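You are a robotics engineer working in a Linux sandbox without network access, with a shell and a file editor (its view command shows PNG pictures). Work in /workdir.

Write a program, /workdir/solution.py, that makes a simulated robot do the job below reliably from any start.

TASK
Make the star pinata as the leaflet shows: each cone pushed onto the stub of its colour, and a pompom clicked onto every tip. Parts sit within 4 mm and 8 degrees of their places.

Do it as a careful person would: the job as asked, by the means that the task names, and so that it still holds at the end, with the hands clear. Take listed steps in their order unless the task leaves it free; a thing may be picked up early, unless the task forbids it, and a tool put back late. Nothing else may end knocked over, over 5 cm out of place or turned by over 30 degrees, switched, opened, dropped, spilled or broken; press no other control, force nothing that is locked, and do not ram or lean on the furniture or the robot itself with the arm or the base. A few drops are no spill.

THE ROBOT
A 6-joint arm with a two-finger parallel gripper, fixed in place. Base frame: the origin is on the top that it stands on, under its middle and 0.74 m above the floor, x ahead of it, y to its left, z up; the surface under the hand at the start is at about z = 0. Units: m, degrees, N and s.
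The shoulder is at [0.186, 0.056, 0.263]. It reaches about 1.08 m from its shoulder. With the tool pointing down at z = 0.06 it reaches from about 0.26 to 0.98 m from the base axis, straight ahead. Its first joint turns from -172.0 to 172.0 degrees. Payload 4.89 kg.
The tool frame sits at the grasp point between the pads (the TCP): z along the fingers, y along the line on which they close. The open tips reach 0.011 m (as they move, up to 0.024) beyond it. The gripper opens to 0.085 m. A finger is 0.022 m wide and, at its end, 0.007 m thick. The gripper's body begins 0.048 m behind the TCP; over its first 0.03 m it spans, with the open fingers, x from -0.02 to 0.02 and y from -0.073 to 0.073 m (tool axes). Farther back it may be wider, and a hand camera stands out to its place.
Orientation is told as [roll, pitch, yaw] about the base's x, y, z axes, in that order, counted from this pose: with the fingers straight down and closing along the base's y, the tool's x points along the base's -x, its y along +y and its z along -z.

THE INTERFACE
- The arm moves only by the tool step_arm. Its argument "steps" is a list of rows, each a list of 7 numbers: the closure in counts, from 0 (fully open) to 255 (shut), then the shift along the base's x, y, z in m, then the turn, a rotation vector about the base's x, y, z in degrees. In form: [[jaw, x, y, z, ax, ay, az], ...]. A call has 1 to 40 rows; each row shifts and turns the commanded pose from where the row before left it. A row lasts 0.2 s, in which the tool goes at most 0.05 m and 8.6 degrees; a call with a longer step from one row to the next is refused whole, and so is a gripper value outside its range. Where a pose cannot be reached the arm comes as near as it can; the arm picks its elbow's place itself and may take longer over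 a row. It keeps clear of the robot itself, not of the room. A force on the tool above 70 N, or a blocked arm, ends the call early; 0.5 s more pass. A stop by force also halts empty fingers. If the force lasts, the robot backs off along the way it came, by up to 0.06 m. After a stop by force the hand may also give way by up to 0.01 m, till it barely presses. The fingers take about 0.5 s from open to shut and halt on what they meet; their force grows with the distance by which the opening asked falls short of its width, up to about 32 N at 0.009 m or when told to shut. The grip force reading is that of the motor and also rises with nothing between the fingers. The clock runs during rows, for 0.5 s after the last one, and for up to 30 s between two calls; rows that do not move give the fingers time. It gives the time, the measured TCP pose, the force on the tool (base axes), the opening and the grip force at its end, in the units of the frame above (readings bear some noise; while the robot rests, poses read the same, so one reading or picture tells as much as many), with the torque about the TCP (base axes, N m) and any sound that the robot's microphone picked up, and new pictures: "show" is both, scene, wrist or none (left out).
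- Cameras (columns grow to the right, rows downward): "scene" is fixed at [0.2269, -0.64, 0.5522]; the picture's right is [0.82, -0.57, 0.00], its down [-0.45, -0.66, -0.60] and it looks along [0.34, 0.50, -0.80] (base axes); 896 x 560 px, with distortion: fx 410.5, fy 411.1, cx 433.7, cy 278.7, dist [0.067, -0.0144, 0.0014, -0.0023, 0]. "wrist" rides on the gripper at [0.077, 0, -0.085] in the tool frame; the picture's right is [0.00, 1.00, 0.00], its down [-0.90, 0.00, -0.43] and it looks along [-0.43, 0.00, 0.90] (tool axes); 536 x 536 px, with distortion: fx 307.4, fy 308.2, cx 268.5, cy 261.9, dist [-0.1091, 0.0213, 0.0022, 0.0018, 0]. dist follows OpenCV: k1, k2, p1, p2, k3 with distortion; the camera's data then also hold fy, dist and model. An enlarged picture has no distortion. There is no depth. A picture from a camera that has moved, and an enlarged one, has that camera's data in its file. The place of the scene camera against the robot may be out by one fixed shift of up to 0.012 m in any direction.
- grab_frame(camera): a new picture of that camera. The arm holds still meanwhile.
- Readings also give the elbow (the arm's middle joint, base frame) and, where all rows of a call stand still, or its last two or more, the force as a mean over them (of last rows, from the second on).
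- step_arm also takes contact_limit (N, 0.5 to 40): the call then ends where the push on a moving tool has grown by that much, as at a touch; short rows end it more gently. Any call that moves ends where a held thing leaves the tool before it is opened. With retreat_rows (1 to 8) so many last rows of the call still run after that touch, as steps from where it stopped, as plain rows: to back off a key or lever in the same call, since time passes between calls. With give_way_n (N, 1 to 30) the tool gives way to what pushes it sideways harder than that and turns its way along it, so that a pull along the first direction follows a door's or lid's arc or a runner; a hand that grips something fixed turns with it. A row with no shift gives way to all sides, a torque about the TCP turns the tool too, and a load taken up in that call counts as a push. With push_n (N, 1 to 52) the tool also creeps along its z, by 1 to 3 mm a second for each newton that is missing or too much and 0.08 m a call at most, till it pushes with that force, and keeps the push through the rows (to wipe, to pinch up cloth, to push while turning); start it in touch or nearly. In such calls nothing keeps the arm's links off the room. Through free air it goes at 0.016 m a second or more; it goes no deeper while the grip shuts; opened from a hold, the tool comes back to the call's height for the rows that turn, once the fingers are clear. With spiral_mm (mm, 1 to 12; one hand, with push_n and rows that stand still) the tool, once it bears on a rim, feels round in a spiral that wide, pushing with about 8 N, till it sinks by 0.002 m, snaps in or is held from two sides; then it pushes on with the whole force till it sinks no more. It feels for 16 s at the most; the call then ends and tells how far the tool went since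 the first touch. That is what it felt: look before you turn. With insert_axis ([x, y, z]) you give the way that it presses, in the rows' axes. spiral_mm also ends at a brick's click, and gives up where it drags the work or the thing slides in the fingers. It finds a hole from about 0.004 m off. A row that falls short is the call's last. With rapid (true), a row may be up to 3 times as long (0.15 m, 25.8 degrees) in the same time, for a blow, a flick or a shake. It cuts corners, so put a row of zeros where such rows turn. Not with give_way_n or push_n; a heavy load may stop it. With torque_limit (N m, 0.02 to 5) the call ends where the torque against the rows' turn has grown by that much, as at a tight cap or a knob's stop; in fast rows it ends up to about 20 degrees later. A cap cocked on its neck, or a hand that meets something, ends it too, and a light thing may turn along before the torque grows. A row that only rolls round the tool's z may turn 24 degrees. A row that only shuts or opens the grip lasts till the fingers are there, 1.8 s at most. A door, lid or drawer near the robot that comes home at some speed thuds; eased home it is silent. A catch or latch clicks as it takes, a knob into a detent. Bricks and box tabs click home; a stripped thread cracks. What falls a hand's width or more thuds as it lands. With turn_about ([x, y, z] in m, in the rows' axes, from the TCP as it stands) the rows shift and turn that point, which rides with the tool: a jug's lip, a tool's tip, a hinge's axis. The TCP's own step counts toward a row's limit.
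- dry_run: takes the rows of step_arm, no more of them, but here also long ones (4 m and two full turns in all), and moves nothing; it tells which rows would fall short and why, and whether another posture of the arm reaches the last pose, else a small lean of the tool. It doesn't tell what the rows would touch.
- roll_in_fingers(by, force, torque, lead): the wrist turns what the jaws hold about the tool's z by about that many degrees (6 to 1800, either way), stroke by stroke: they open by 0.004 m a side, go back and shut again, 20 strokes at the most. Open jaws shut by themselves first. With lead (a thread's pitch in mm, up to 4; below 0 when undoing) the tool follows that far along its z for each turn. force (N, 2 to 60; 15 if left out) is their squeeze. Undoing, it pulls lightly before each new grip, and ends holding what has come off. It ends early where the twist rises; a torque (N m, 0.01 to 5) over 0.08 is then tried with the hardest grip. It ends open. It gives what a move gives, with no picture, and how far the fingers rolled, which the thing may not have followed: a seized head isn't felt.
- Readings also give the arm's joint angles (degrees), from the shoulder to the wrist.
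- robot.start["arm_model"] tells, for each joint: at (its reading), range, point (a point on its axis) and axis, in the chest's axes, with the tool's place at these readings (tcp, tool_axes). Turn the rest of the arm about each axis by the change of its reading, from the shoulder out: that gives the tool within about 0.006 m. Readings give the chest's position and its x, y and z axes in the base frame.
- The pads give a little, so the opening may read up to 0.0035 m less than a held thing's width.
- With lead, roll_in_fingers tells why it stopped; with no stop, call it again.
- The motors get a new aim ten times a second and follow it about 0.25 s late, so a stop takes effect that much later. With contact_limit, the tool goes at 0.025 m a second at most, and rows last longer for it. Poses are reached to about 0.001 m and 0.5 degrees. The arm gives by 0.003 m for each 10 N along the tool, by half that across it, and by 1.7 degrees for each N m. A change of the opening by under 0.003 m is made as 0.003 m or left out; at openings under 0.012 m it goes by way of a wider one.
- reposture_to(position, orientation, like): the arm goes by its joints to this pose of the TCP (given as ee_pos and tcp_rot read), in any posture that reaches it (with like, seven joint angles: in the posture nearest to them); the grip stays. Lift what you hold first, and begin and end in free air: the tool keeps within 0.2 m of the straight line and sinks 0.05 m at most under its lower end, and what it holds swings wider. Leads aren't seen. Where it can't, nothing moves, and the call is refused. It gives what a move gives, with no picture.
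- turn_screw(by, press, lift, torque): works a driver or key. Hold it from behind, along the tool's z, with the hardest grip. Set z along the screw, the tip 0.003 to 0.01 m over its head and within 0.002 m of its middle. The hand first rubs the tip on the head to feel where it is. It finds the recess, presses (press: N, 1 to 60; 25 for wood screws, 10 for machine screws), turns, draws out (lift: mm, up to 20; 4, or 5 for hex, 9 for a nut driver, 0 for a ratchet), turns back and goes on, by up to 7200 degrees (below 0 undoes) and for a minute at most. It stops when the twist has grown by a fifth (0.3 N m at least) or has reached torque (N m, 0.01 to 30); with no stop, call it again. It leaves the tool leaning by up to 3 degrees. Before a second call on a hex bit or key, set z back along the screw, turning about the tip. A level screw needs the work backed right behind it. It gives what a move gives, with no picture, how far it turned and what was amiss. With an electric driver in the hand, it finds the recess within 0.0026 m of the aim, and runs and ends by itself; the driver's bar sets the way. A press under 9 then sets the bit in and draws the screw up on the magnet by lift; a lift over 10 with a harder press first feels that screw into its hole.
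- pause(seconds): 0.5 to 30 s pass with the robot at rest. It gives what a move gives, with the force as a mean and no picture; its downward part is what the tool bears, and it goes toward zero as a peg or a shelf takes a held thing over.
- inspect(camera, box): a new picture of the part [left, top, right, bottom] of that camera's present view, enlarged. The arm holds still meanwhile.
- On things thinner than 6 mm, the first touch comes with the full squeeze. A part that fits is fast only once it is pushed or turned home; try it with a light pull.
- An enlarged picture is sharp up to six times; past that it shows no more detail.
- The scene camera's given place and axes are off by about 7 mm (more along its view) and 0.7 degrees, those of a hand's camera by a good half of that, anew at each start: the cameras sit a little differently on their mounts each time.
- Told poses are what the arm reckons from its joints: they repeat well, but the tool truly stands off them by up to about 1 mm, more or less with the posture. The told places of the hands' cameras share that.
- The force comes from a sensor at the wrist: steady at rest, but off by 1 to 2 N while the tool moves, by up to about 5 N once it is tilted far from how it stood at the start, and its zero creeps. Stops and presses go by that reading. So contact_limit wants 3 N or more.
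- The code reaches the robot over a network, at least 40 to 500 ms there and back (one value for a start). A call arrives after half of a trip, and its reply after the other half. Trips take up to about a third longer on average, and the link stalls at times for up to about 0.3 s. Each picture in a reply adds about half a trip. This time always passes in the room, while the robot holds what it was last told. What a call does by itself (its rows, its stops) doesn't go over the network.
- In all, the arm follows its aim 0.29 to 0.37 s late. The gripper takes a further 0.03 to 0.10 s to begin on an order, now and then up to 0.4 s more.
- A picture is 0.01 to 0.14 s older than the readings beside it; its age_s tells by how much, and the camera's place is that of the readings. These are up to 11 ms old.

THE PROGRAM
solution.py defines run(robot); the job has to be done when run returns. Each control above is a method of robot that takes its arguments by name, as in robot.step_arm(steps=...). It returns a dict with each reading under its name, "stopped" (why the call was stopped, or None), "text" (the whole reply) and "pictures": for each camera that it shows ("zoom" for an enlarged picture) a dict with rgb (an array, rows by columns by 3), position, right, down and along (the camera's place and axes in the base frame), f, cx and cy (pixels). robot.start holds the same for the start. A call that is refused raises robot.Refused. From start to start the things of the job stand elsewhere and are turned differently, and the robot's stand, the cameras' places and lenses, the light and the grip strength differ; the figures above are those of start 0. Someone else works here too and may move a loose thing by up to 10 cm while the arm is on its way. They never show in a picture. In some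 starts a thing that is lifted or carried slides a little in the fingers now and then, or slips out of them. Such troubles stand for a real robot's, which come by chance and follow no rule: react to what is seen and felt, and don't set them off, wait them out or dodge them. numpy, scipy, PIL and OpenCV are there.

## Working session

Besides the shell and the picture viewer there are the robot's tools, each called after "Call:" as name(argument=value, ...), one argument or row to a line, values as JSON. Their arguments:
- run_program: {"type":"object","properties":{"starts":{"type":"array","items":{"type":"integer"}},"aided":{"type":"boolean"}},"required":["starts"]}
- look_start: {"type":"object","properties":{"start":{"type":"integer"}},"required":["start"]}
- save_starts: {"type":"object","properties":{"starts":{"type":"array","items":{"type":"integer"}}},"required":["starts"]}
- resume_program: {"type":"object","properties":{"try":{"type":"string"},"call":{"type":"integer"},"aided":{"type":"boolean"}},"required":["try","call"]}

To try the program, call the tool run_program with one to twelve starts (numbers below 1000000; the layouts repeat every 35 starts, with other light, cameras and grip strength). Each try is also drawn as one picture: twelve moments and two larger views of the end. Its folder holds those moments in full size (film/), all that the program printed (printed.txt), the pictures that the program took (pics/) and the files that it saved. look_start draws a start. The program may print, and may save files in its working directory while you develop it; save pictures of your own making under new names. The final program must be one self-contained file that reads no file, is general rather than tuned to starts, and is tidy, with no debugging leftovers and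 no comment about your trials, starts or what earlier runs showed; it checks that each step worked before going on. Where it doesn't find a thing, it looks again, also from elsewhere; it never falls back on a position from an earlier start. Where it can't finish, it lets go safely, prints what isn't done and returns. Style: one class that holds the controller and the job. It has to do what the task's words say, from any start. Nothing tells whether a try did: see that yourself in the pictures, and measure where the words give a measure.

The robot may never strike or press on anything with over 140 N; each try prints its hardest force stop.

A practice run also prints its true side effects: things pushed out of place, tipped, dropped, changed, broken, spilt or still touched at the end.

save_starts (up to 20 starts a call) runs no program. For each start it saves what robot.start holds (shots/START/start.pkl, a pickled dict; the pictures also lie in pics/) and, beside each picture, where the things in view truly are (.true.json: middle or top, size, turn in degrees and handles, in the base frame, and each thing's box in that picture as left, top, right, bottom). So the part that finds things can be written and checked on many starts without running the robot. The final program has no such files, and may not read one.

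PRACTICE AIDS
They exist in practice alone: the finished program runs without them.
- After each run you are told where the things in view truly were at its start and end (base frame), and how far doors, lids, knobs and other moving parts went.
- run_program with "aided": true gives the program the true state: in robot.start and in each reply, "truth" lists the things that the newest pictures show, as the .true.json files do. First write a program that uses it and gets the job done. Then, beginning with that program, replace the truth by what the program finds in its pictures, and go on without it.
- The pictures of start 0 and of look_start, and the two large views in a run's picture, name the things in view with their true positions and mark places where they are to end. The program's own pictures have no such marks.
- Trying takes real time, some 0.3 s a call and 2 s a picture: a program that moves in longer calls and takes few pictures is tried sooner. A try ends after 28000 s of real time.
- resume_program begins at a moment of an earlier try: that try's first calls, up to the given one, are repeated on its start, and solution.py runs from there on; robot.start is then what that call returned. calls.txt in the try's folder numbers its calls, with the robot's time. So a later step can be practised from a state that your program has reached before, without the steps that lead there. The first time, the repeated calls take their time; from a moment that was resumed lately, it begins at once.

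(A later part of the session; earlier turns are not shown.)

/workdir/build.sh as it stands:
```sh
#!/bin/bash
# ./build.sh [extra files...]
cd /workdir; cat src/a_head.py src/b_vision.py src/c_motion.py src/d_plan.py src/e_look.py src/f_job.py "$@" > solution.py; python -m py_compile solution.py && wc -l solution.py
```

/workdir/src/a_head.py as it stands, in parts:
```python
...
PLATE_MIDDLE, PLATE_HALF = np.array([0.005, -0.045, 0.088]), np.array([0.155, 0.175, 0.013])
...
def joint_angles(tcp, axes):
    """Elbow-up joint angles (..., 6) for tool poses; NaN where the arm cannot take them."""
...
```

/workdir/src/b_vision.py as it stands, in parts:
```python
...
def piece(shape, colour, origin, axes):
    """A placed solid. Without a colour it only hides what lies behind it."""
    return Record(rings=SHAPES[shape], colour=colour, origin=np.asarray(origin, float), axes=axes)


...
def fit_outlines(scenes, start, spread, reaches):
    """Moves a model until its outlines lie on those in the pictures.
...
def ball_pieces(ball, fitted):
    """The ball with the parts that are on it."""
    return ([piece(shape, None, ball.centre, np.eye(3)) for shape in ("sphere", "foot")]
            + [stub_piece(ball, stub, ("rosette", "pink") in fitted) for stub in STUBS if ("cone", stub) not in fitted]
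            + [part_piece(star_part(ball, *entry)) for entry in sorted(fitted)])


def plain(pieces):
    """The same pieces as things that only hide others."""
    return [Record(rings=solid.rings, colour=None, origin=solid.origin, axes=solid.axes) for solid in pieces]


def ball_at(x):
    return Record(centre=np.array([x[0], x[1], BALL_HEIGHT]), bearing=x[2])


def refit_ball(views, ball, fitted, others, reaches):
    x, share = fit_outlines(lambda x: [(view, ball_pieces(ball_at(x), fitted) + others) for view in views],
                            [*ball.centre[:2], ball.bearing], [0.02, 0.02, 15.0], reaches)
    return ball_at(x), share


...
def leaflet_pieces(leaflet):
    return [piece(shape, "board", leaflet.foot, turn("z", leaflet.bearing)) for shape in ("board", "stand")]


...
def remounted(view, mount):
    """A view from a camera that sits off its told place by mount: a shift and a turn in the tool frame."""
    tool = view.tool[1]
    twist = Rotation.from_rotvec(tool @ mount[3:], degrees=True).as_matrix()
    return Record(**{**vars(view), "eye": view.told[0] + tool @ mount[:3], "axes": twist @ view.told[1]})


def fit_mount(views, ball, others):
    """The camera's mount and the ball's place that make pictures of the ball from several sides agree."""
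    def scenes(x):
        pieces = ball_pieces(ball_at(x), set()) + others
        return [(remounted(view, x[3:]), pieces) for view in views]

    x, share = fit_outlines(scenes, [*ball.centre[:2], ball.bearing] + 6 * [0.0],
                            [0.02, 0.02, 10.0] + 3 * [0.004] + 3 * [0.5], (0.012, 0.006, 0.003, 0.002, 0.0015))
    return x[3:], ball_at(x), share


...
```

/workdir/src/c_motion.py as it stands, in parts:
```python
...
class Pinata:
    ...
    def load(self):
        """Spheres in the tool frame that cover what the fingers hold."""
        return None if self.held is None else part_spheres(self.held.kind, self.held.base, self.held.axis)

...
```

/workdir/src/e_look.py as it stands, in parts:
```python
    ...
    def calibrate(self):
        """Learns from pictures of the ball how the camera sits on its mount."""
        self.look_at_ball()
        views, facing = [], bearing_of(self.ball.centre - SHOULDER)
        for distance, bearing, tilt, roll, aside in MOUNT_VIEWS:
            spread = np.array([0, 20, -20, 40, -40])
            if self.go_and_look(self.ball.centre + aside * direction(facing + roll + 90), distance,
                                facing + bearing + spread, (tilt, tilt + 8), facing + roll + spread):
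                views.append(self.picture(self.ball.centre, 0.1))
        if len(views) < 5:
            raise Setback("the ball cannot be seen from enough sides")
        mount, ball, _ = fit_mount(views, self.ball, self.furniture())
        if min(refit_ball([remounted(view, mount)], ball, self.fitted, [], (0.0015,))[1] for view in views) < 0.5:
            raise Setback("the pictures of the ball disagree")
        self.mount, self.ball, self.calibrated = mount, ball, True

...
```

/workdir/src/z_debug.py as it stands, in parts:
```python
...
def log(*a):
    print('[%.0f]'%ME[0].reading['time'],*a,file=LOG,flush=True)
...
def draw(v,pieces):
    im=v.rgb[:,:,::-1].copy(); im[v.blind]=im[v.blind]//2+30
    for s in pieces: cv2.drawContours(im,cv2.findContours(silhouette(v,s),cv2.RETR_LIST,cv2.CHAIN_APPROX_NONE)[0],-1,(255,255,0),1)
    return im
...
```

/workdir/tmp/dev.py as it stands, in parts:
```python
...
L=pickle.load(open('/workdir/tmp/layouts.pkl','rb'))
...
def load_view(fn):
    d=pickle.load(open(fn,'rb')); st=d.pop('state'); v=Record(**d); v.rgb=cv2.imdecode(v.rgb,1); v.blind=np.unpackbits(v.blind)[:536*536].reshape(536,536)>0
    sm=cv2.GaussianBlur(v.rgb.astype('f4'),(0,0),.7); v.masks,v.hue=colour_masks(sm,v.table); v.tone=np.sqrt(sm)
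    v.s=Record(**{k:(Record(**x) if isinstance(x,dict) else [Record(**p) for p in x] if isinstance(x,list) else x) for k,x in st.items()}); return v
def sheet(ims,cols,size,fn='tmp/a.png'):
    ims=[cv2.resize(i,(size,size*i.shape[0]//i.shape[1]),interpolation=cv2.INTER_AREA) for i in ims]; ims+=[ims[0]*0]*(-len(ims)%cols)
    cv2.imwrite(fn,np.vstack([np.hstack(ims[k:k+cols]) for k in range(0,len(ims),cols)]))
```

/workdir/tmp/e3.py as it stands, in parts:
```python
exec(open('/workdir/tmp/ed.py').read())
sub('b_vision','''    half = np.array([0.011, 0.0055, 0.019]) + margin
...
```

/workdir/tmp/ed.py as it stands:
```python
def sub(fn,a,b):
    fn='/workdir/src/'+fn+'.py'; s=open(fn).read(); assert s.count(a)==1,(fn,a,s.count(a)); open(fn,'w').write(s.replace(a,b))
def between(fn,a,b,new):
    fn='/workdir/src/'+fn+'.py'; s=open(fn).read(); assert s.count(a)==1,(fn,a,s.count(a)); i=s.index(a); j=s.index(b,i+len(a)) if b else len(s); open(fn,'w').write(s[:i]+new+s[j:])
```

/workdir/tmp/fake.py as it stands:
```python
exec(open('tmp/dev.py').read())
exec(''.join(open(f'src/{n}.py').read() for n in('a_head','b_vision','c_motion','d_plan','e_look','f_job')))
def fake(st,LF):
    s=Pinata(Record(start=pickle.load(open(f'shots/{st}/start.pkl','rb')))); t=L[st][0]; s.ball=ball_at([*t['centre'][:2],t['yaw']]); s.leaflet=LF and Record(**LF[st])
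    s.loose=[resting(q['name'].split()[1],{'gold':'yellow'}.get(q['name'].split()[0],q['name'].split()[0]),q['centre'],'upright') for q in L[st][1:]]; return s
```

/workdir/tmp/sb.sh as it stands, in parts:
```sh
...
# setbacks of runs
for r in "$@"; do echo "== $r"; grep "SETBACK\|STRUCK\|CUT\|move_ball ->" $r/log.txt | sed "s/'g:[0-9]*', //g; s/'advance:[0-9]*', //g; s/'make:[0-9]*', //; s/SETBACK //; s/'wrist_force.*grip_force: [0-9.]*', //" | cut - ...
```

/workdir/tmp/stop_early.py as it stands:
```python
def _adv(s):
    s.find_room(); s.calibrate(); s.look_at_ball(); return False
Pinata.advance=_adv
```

```bash
cd /workdir; for k in 12 13 14 15 16 17 18 19 20 22 23; do echo "== $k"; grep -h "leaflet \[\|SETBACK\|calibrate\|CUT\|find_room\|ease" runs/029_start$k/log.txt | cut -c1-130| sed "s/'g:[0-9]*', //g; s/'advance:[0-9]*', //g; s/'make:[0-9]*', //; s/array//g" | awk '!s[$0]++' | tail -n 14 | grep -v "leaflet \[4" ; done
```

```text
== 12
[12]   leaflet [1, 2, 3] [565.2, -126.9] 359.0 share 0.66 score 66 d 0.299
[12] ease_aside -> [342.1, -190.5, 600.9]
[53]   leaflet [9, 10] [566.1, -111.0] -1.0 share 0.63 score 76 d 0.301
[53] find_room -> ('leaflet', ([ 0.566, -0.111]), -1, 15, [])
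[107] calibrate -> ([3.2, 0.7, -0.1], ([0.05, 0.22, 0.11]))
== 13
[12]   leaflet [1, 2, 3] [492.5, -131.2] 1.3 share 0.75 score 68 d 0.219
[33] ease_aside -> [494.1, 42.4, 391.1]
[70]   leaflet [9, 10] [488.8, -108.2] -0.3 share 0.62 score 73 d 0.223
[70] find_room -> ('leaflet', ([ 0.489, -0.108]), 0, 16, [])
[118] calibrate -> ([4.4, -2.1, -1.9], ([ 0.18,  0.34, -0.3 ]))
== 14
[12]   leaflet [1, 2, 3] [135.9, -598.8] 88.3 share 0.65 score 56 d 0.390
[12] ease_aside -> [339.3, -196.7, 600.9]
[55]   leaflet [9, 10] [134.4, -597.9] 86.1 share 0.51 score 74 d 0.383
[55] find_room -> ('leaflet', ([ 0.134, -0.598]), 86, 15, [])
[99] calibrate -> ([-1.2, 4.5, 1.4], ([-0.17,  0.47, -0.21]))
== 15
[15]   leaflet [1, 2, 3] [138.5, -533.5] 86.6 share 0.77 score 67 d 0.320
[15] ease_aside -> [8.3, -336.8, 600.9]
[56]   leaflet [9, 10] [136.3, -544.1] 86.6 share 0.57 score 73 d 0.331
[56] find_room -> ('leaflet', ([ 0.136, -0.544]), 87, 15, [])
[104] calibrate -> ([-0.5, 2.2, -2.0], ([ 0.11, -0.28,  0.08]))
== 16
[14]   leaflet [1, 2, 3] [498.8, -27.0] 1.2 share 0.76 score 55 d 0.254
[14] ease_aside -> [169.6, -322.5, 601.2]
[52]   leaflet [9, 10] [470.5, -38.7] 1.3 share 0.57 score 75 d 0.223
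[52] find_room -> ('leaflet', ([ 0.471, -0.039]), 1, 15, [])
[101] calibrate -> ([-1.0, -6.6, -0.4], ([ 0.05, -0.14, -0.2 ]))
== 17
[12]   leaflet [1, 2, 3] [388.6, 248.1] 45.0 share 0.79 score 68 d 0.218
[28] ease_aside -> [270.8, 374.9, 392.1]
[71]   leaflet [10, 11] [373.5, 259.8] 43.4 share 0.65 score 73 d 0.231
[71] find_room -> ('leaflet', ([0.373, 0.26 ]), 43, 15, [])
[118] calibrate -> ([2.8, 0.1, -1.4], ([ 0.18, -0.14, -0.26]))
== 18
[13]   leaflet [1, 2, 3] [415.6, -288.7] 135.7 share 0.84 score 70 d 0.268
[13] ease_aside -> [181.0, -318.2, 600.9]
[55]   leaflet [9, 10] [415.1, -287.0] 135.7 share 0.62 score 69 d 0.267
[55] find_room -> ('leaflet', ([ 0.415, -0.287]), 136, 15, [])
[100] calibrate -> ([1.1, 0.9, -3.3], ([-0.01,  0.07, -0.12]))
== 19
[11]   leaflet [1, 2, 3] [540.0, -111.0] -5.6 share 0.52 score 60 d 0.291
[11] ease_aside -> [400.6, 7.2, 601.6]
[45]   leaflet [9, 10] [572.4, -111.8] -3.9 share 0.72 score 75 d 0.317
[45] find_room -> ('leaflet', ([ 0.572, -0.112]), -4, 15, [])
[93] SETBACK the pictures of the ball disagree ['_adv:1733', 'calibrate:1249']
[164] SETBACK there is no free way for the arm ['survey:1170', 'go_and_look:1111', 'travel:972']
[197]   leaflet [22, 23, 24, 25, 26, 27, 28, 29, 30, 31, 32] [-356.2, -397.1] 82.5 share 0.09 score 36 d 0.562
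[203] SETBACK there is no free way for the arm ['find_room:1226', 'go_and_look:1111', 'travel:972']
[203]   leaflet [32, 33] [-361.4, -425.4] 90.7 share 0.10 score 51 d 0.612
[203] find_room -> ('leaflet', ([-0.361, -0.425]), 91, 15, [])
[259] calibrate -> ([-9.5, 2.5, 6.9], ([ 0.37, -0.36,  0.11]))
== 20
[12]   leaflet [1, 2, 3] [649.2, -95.1] 359.4 share 0.56 score 65 d 0.385
[12] ease_aside -> [339.7, -193.8, 601.3]
[48]   leaflet [9, 10] [631.9, -89.0] -0.2 share 0.64 score 76 d 0.367
[48] find_room -> ('leaflet', ([ 0.632, -0.089]), 0, 15, [])
[95] SETBACK the pictures of the ball disagree ['_adv:1733', 'calibrate:1249']
[126]   leaflet [22, 23, 24, 25, 26] [636.1, -121.1] -0.9 share 0.30 score 42 d 0.370
[136]   leaflet [27, 28] [637.8, -117.0] 1.7 share 0.27 score 35 d 0.364
[136] find_room -> ('leaflet', ([ 0.638, -0.117]), 2, 16, [])
[181] calibrate -> ([6.1, -8.6, 1.8], ([0.26, 0.14, 0.11]))
== 22
[5] CUT None ['wrist_force: [-0.8, 0.6, 0.1]', 'gripper_width: 0.0852', 'grip_force: 0.1', "out of reach, approached as far as the
[5] SETBACK the arm was stopped on its way ['find_room:1217', 'look_round:1181', 'travel:988']
[34]   leaflet [1, 2, 3, 4, 5] [-51.8, 583.8] 90.1 share 0.51 score 84 d 0.455
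[47]   leaflet [6, 7] [-60.4, 593.6] 89.7 share 0.59 score 76 d 0.470
[47] find_room -> ('leaflet', ([-0.06 ,  0.594]), 90, 15, [])
[101] calibrate -> ([-1.2, -1.1, 6.3], ([ 0.22, -0.24, -0.02]))
== 23
[15]   leaflet [1, 2, 3] [631.5, -118.1] 1.3 share 0.47 score 59 d 0.359
[15] ease_aside -> [128.0, -334.0, 601.1]
[55]   leaflet [9, 10] [632.7, -120.2] -0.2 share 0.65 score 74 d 0.365
[55] find_room -> ('leaflet', ([ 0.633, -0.12 ]), 0, 15, [])
[115] calibrate -> ([-0.7, -1.1, 5.7], ([ 0.34,  0.09, -0.17]))
```

```bash
cd /workdir && cat > tmp/t_cal.py <<'E'
exec(open('tmp/fake.py').read())
run,a,b=sys.argv[1],int(sys.argv[2]),int(sys.argv[3])
V=[load_view('runs/%s/v%03d.pkl'%(run,n)) for n in range(a,b+1)]
s=V[0].s; fur=[piece("plate", None, PLATE_MIDDLE, np.eye(3))]+plain(leaflet_pieces(s.leaflet))
mount,ball,share=fit_mount(V,s.ball,fur); print(mount,ball,share,s.ball,[t for t in V[0].truth if 'ball' in t['name']])
W=[remounted(v,mount) for v in V]
print([round(refit_ball([w],ball,set(),[],(0.0015,))[1],2) for w in W])
sheet([draw(w,ball_pieces(ball,set())) for w in W],5,330)
E
python tmp/t_cal.py 029_start20 13 21; cp tmp/a.png tmp/b.png; python tmp/t_cal.py 029_start19 13 21
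```

```text
[ 0.0045 -0.0046  0.0012  0.397   0.2596  0.4008] namespace(centre=array([ 0.6251, -0.2604,  0.098 ]), bearing=np.float64(127.57529426865672)) 0.23892767055786943 namespace(centre=array([ 0.6141, -0.2602,  0.098 ]), bearing=np.float64(127.85687803804154)) [{'name': 'pinata ball', 'centre': [0.628, -0.261, 0.092], 'size': [0.154, 0.143, 0.183], 'yaw': 128.0, 'tilt': 0, 'foot_top_z': [0.0, 0.183]}]
[0.73, 0.68, 0.16, 0.12, 0.08, 0.04, 0.09, 0.09, 0.1]
[-0.0102  0.0015  0.0063  0.1777 -0.1844  0.0732] namespace(centre=array([ 0.5643, -0.3652,  0.098 ]), bearing=np.float64(305.8682156779959)) 0.5964852023584636 namespace(centre=array([ 0.5662, -0.3741,  0.098 ]), bearing=np.float64(305.8733383869351)) [{'name': 'pinata ball', 'centre': [0.565, -0.366, 0.092], 'size': [0.154, 0.143, 0.183], 'yaw': -54.0, 'tilt': 0, 'foot_top_z': [0.0, 0.183]}]
[0.66, 0.54, 0.65, 0.73, 0.69, 0.42, 0.73, 0.71, 0.72]
```

View /workdir/tmp/a.png

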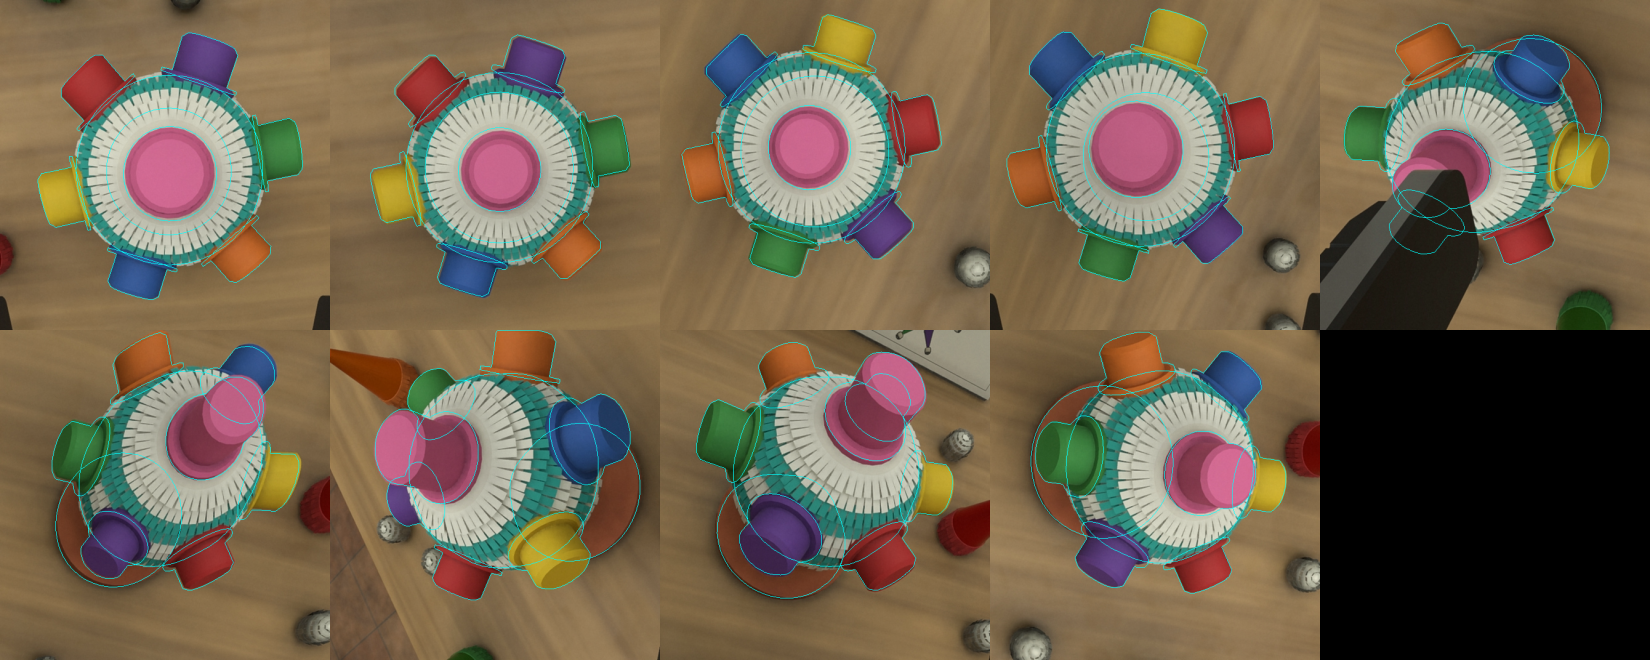

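```bash
cd /workdir && cat > tmp/t_cal2.py <<'E'
exec(open('tmp/fake.py').read())
import re
def fm(views, ball, others,reaches,sp):
    def scenes(x):
        pieces = ball_pieces(ball_at(x), set()) + others
        return [(remounted(view, x[3:]), pieces) for view in views]
    x, share = fit_outlines(scenes, [*ball.centre[:2], ball.bearing] + 6 * [0.0],
                            [0.02, 0.02, 10.0] + 3 * [sp] + 3 * [0.5], reaches)
    return x[3:], ball_at(x), share
for r in sorted(glob.glob('runs/029_*')):
    n0=int(re.search(r'look_at_ball -> \((\d+)',open(r+'/log.txt').read()).group(1))
    V=[load_view(r+'/v%03d.pkl'%n) for n in range(n0+1,n0+10) if glob.glob(r+'/v%03d.pkl'%n)]; V=[v for v in V if v.f>400 and not v.s.mount.any()]
    s=V[0].s; fur=[piece("plate", None, PLATE_MIDDLE, np.eye(3))]+plain(leaflet_pieces(s.leaflet))
    print(r,len(V))
    for reaches,sp in (((0.012, 0.006, 0.003, 0.002, 0.0015),0.004),((0.024,0.018,0.012,0.009,0.006,0.004,0.003,0.002,0.0015,0.0015),0.006)):
        t=time.time(); mount,ball,share=fm(V,s.ball,fur,reaches,sp)
        print('  ',(mount[:3]*1e3).round(1),mount[3:].round(2),'%.2f'%share,'min %.2f'%min(refit_ball([remounted(v,mount)],ball,set(),[],(0.0015,))[1] for v in V),'%.1fs'%(time.time()-t))
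E
python tmp/t_cal2.py
```

```text
runs/029_start12 9
   [ 3.2  0.7 -0.1] [0.05 0.22 0.11] 0.69 min 0.67 3.0s
   [ 3.2  0.7 -0.1] [0.05 0.22 0.11] 0.69 min 0.68 3.8s
runs/029_start13 9
   [ 4.4 -2.1 -1.9] [ 0.18  0.34 -0.3 ] 0.69 min 0.65 3.6s
   [ 4.4 -2.1 -1.9] [ 0.18  0.34 -0.3 ] 0.69 min 0.65 4.3s
runs/029_start14 9
   [-1.2  4.5  1.4] [-0.17  0.47 -0.21] 0.69 min 0.65 1.9s
   [-1.2  4.5  1.4] [-0.18  0.47 -0.21] 0.69 min 0.65 4.1s
runs/029_start15 9
   [-0.5  2.2 -2. ] [ 0.11 -0.28  0.08] 0.70 min 0.69 3.7s
   [-0.5  2.2 -2. ] [ 0.11 -0.28  0.08] 0.70 min 0.69 5.1s
runs/029_start16 9
   [-1.  -6.6 -0.4] [ 0.05 -0.14 -0.2 ] 0.68 min 0.66 2.3s
   [-1.  -6.6 -0.4] [ 0.05 -0.14 -0.2 ] 0.68 min 0.66 3.9s
runs/029_start17 9
   [ 2.8  0.1 -1.4] [ 0.19 -0.14 -0.26] 0.67 min 0.66 2.1s
   [ 2.8  0.1 -1.4] [ 0.18 -0.14 -0.26] 0.67 min 0.66 5.3s
runs/029_start18 9
   [ 1.1  0.9 -3.3] [-0.01  0.07 -0.11] 0.67 min 0.66 2.6s
   [ 1.1  0.9 -3.3] [-0.02  0.07 -0.12] 0.68 min 0.66 4.6s
runs/029_start19 9
   [-10.2   1.5   6.3] [ 0.18 -0.18  0.07] 0.60 min 0.42 1.8s
   [-10.    1.7   6.7] [ 0.21 -0.26  0.11] 0.59 min 0.50 3.4s
runs/029_start20 9
   [ 4.5 -4.6  1.2] [0.4  0.26 0.4 ] 0.24 min 0.04 2.6s
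   [ 5.9 -8.2  2. ] [0.38 0.25 0.08] 0.68 min 0.62 4.2s
runs/029_start22 9
   [-1.2 -1.1  6.3] [ 0.22 -0.24 -0.02] 0.66 min 0.63 2.2s
   [-1.2 -1.1  6.3] [ 0.22 -0.24 -0.01] 0.66 min 0.63 4.4s
runs/029_start23 9
   [-0.7 -1.1  5.7] [ 0.34  0.09 -0.17] 0.70 min 0.66 2.1s
   [-0.7 -1.1  5.7] [ 0.34  0.09 -0.17] 0.69 min 0.66 3.4s
```

```bash
cd /workdir && cat > tmp/t_cal3.py <<'E'
exec(open('tmp/t_cal2.py').read().split('for r in')[0])
for r,a in (('runs/029_start19',13),('runs/029_start19',36),('runs/029_start20',13)):
    V=[load_view(r+'/v%03d.pkl'%n) for n in range(a,a+9)]
    s=V[0].s; fur=[piece("plate", None, PLATE_MIDDLE, np.eye(3))]
    mount,ball,share=fm(V,s.ball,fur,(0.024,0.018,0.012,0.009,0.006,0.004,0.003,0.002,0.0015,0.0015),0.006); print(mount,share,ball)
    for v in V:
        b,sh=refit_ball([remounted(v,mount)],ball,set(),[],(0.004,0.002,0.0015)); print('  ',((b.centre-ball.centre)*1e3).round(1),round(b.bearing-ball.bearing,1),round(sh,2),round(v.f),joint_angles(*v.tool).round(0),[ (t['centre'],t['yaw']) for t in v.truth or [] if 'ball' in t['name']])
E
python tmp/t_cal3.py
```

```text
[-0.01    0.0017  0.0067  0.2138 -0.2594  0.1141] 0.5878386101268717 namespace(centre=array([ 0.5643, -0.3652,  0.098 ]), bearing=np.float64(305.8253845483855))
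   [-0.  -0.2  0. ] -0.0 0.66 626 [ -40.   18.  103.  130.  103. -124.] [([0.565, -0.366, 0.092], -54.0)]
   [-0.6  1.4  0. ] -0.0 0.65 1299 [ -40.   10.   75.   94.  102. -125.] [([0.565, -0.366, 0.092], -54.0)]
   [-0.5  1.   0. ] -0.0 0.65 1300 [-60.  10.  73.  85.  75.  97.] [([0.565, -0.366, 0.092], -54.0)]
   [ 0.  -0.1  0. ] -0.0 0.72 627 [-60.  17. 103. 122.  75.  97.] [([0.565, -0.366, 0.092], -54.0)]
   [-0.5 -0.4  0. ] 0.0 0.65 995 [-38.  32.  58.  77.  81.  38.] [([0.565, -0.366, 0.092], -54.0)]
   [0.5 0.8 0. ] -0.1 0.68 819 [-67.  39.  45.  68.  88.   9.] [([0.565, -0.366, 0.092], -54.0)]
   [-0.1 -0.3  0. ] 0.1 0.72 680 [-30.  51.  48.  70. 119.  19.] [([0.565, -0.366, 0.092], -54.0)]
   [ 0.3 -0.4  0. ] -0.1 0.69 679 [-67.  52.  49.  60.  64.  -3.] [([0.565, -0.366, 0.092], -54.0)]
   [0.2 0.2 0. ] -0.1 0.69 1164 [-74.  10.  84.  83.  66.  -3.] [([0.565, -0.366, 0.092], -54.0)]
[-0.0096  0.0025  0.0069  0.3736 -0.3549  0.119 ] 0.6583086136452678 namespace(centre=array([ 0.5643, -0.3654,  0.098 ]), bearing=np.float64(305.82766835361656))
   [-0.3 -0.3  0. ] 0.0 0.69 626 [-40.  29.  82. 104. 104. -62.] [([0.565, -0.366, 0.092], -54.0)]
   [0.1 0.5 0. ] 0.0 0.67 1300 [-40.  27.  48.  68. 104. -62.] [([0.565, -0.366, 0.092], -54.0)]
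   [-0.7  0.3  0. ] -0.0 0.66 1299 [-53.  34.  36.  55.  84.  22.] [([0.565, -0.366, 0.092], -54.0)]
   [ 0.2 -0.1  0. ] -0.0 0.72 626 [-54.  32.  75.  93.  84.  23.] [([0.565, -0.366, 0.092], -54.0)]
   [-0.7 -0.6  0. ] 0.0 0.67 949 [-35.  35.  52.  72.  85.  20.] [([0.565, -0.366, 0.092], -54.0)]
   [0.1 0.3 0. ] -0.1 0.68 817 [-67.  37.  47.  70.  87.   9.] [([0.565, -0.366, 0.092], -54.0)]
   [-0.2 -0.   0. ] 0.1 0.73 680 [-32.  46.  55.  76. 116.  35.] [([0.565, -0.366, 0.092], -54.0)]
   [ 0.4 -0.3  0. ] -0.1 0.68 680 [-62.  50.  49.  63.  71. -37.] [([0.565, -0.366, 0.092], -54.0)]
   [ 0.3 -0.1  0. ] -0.1 0.71 1164 [-67.   8.  84.  86.  75. -34.] [([0.565, -0.366, 0.092], -54.0)]
[ 0.0059 -0.0082  0.002   0.3829  0.2501  0.0843] 0.676917617836655 namespace(centre=array([ 0.6283, -0.2615,  0.098 ]), bearing=np.float64(127.8735759810911))
   [ 0.1 -0.   0. ] -0.0 0.73 626 [ -29.   16.  106.  131.  103. -124.] [([0.628, -0.261, 0.092], 128.0)]
   [-0.3 -0.1  0. ] 0.0 0.67 1300 [ -29.    8.   78.   95.  103. -124.] [([0.628, -0.261, 0.092], 128.0)]
   [-0.1  0.1  0. ] -0.0 0.66 1299 [-49.   8.  76.  85.  75.  96.] [([0.628, -0.261, 0.092], 128.0)]
   [0.2 0.1 0. ] -0.0 0.73 626 [-49.  15. 106. 122.  74.  96.] [([0.628, -0.261, 0.092], 128.0)]
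   [-0.3 -0.4  0. ] 0.0 0.61 993 [-27.  29.  61.  78.  80.  37.] [([0.628, -0.261, 0.092], 128.0)]
   [0.  0.1 0. ] -0.0 0.66 806 [-56.  36.  50.  71.  88.   9.] [([0.628, -0.261, 0.092], 128.0)]
   [0.5 0.2 0. ] 0.0 0.67 680 [-19.  48.  54.  74. 119.  19.] [([0.628, -0.261, 0.092], 128.0)]
   [ 0.  -0.1  0. ] 0.0 0.65 680 [-56.  50.  54.  62.  64.  -4.] [([0.628, -0.261, 0.092], 128.0)]
   [-0.2 -0.   0. ] -0.0 0.68 1164 [-63.   8.  87.  83.  66.  -4.] [([0.628, -0.261, 0.092], 128.0)]
```

```bash
cd /workdir && python - <<'E'
exec(open('/workdir/tmp/ed.py').read())
sub('b_vision','''[0.02, 0.02, 10.0] + 3 * [0.004] + 3 * [0.5], (0.012, 0.006, 0.003, 0.002, 0.0015))''','''[0.02, 0.02, 10.0] + 3 * [0.006] + 3 * [0.5], np.geomspace(0.025, 0.0012, 10))''')
sub('e_look','''self.fitted, [], (0.0015,))[1] for view in views) < 0.5:''','''self.fitted, [], (0.003, 0.0015))[1] for view in views) < 0.5:''')
E
python - <<'E'
exec(open('tmp/fake.py').read())
import re
LF=pickle.load(open('tmp/leaflets.pkl','rb')); new=dict(enumerate(LF)) if isinstance(LF,list) else dict(LF); got={}
for r in sorted(glob.glob('runs/02[2-9]_*')):
    try: t=open(r+'/log.txt').read()
    except: continue
    m=re.search(r"leaflet \[\d+, \d+\] \[([-\d.]+), ([-\d.]+)\] ([-\d.]+) share ([\d.]+)",t)
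    if m and float(m[4])>.45: got[int(r.split('start')[1])%35]=dict(foot=np.array([float(m[1])/1e3,float(m[2])/1e3,0]),bearing=float(m[3]))
for k in range(35):
    o=new[k]; print(k, o and (o['foot'][:2].round(3),round(o['bearing']%360)), k in got and o and ((got[k]['foot']-o['foot'])[:2].round(3),round((got[k]['bearing']-o['bearing']+180)%360-180)),end=' | ')
new.update(got); pickle.dump(new,open('tmp/leaflets2.pkl','wb')); print(sorted(set(range(35))-set(got)))
print([ (k,len(L[k])) for k in range(35) if len(L[k])!=16])
E
```

```text
0 (array([ 0.523, -0.025]), 49) False | 1 (array([ 0.131, -0.597]), 86) False | 2 None False | 3 (array([ 0.421, -0.31 ]), 150) False | 4 (array([ 0.1  , -0.533]), 87) False | 5 (array([ 0.445, -0.041]), 359) (array([0.023, 0.015]), -2) | 6 (array([ 0.591, -0.069]), 350) False | 7 (array([ 0.567, -0.15 ]), 352) (array([0.001, 0.011]), 1) | 8 (array([0.557, 0.095]), 45) (array([-0.096, -0.091]), -45) | 9 (array([ 0.448, -0.046]), 3) (array([0.016, 0.017]), -4) | 10 (array([ 0.62 , -0.067]), 356) (array([ 0.018, -0.005]), 5) | 11 (array([ 0.127, -0.552]), 91) (array([-0.009, -0.014]), -1) | 12 (array([ 0.568, -0.129]), 359) (array([-0.002,  0.018]), 0) | 13 (array([ 0.476, -0.123]), 1) (array([0.013, 0.015]), -1) | 14 (array([0.07 , 1.061]), 268) (array([ 0.064, -1.659]), 178) | 15 (array([ 0.142, -0.524]), 89) (array([-0.006, -0.02 ]), -2) | 16 (array([ 0.482, -0.04 ]), 0) (array([-0.012,  0.001]), 1) | 17 (array([0.31 , 0.337]), 45) (array([ 0.063, -0.077]), -2) | 18 (array([ 0.411, -0.29 ]), 136) (array([0.004, 0.003]), -1) | 19 (array([ 0.542, -0.077]), 341) (array([ 0.03 , -0.035]), 15) | 20 (array([ 0.649, -0.096]), 359) (array([-0.017,  0.007]), 1) | 21 (array([0.63 , 0.002]), 0) False | 22 (array([-0.05 ,  0.578]), 90) (array([-0.01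 ,  0.015]), 0) | 23 None None | 24 (array([ 0.11, -0.5 ]), 85) False | 25 (array([ 0.573, -0.418]), 136) False | 26 (array([ 0.473, -0.123]), 354) False | 27 (array([ 0.149, -0.492]), 108) False | 28 (array([ 0.514, -0.106]), 1) False | 29 (array([ 0.06, -0.47]), 89) False | 30 (array([ 0.514, -0.114]), 353) False | 31 (array([ 0.543, -0.124]), 351) False | 32 (array([ 0.498, -0.052]), 359) False | 33 (array([ 0.473, -0.149]), 1) False | 34 (array([ 0.561, -0.044]), 2) False | [0, 1, 2, 3, 4, 6, 21, 24, 25, 26, 27, 28, 29, 30, 31, 32, 33, 34]
[(6, 15), (11, 15)]
```

```bash
cd /workdir && ./build.sh src/z_debug.py tmp/stop_early.py; sed -i 's/    s.find_room(); s.calibrate()/    s.leaflet or s.find_room(); s.calibrate()/' tmp/stop_early.py; ./build.sh src/z_debug.py tmp/stop_early.py
```

```text
1734 solution.py
1734 solution.py
```

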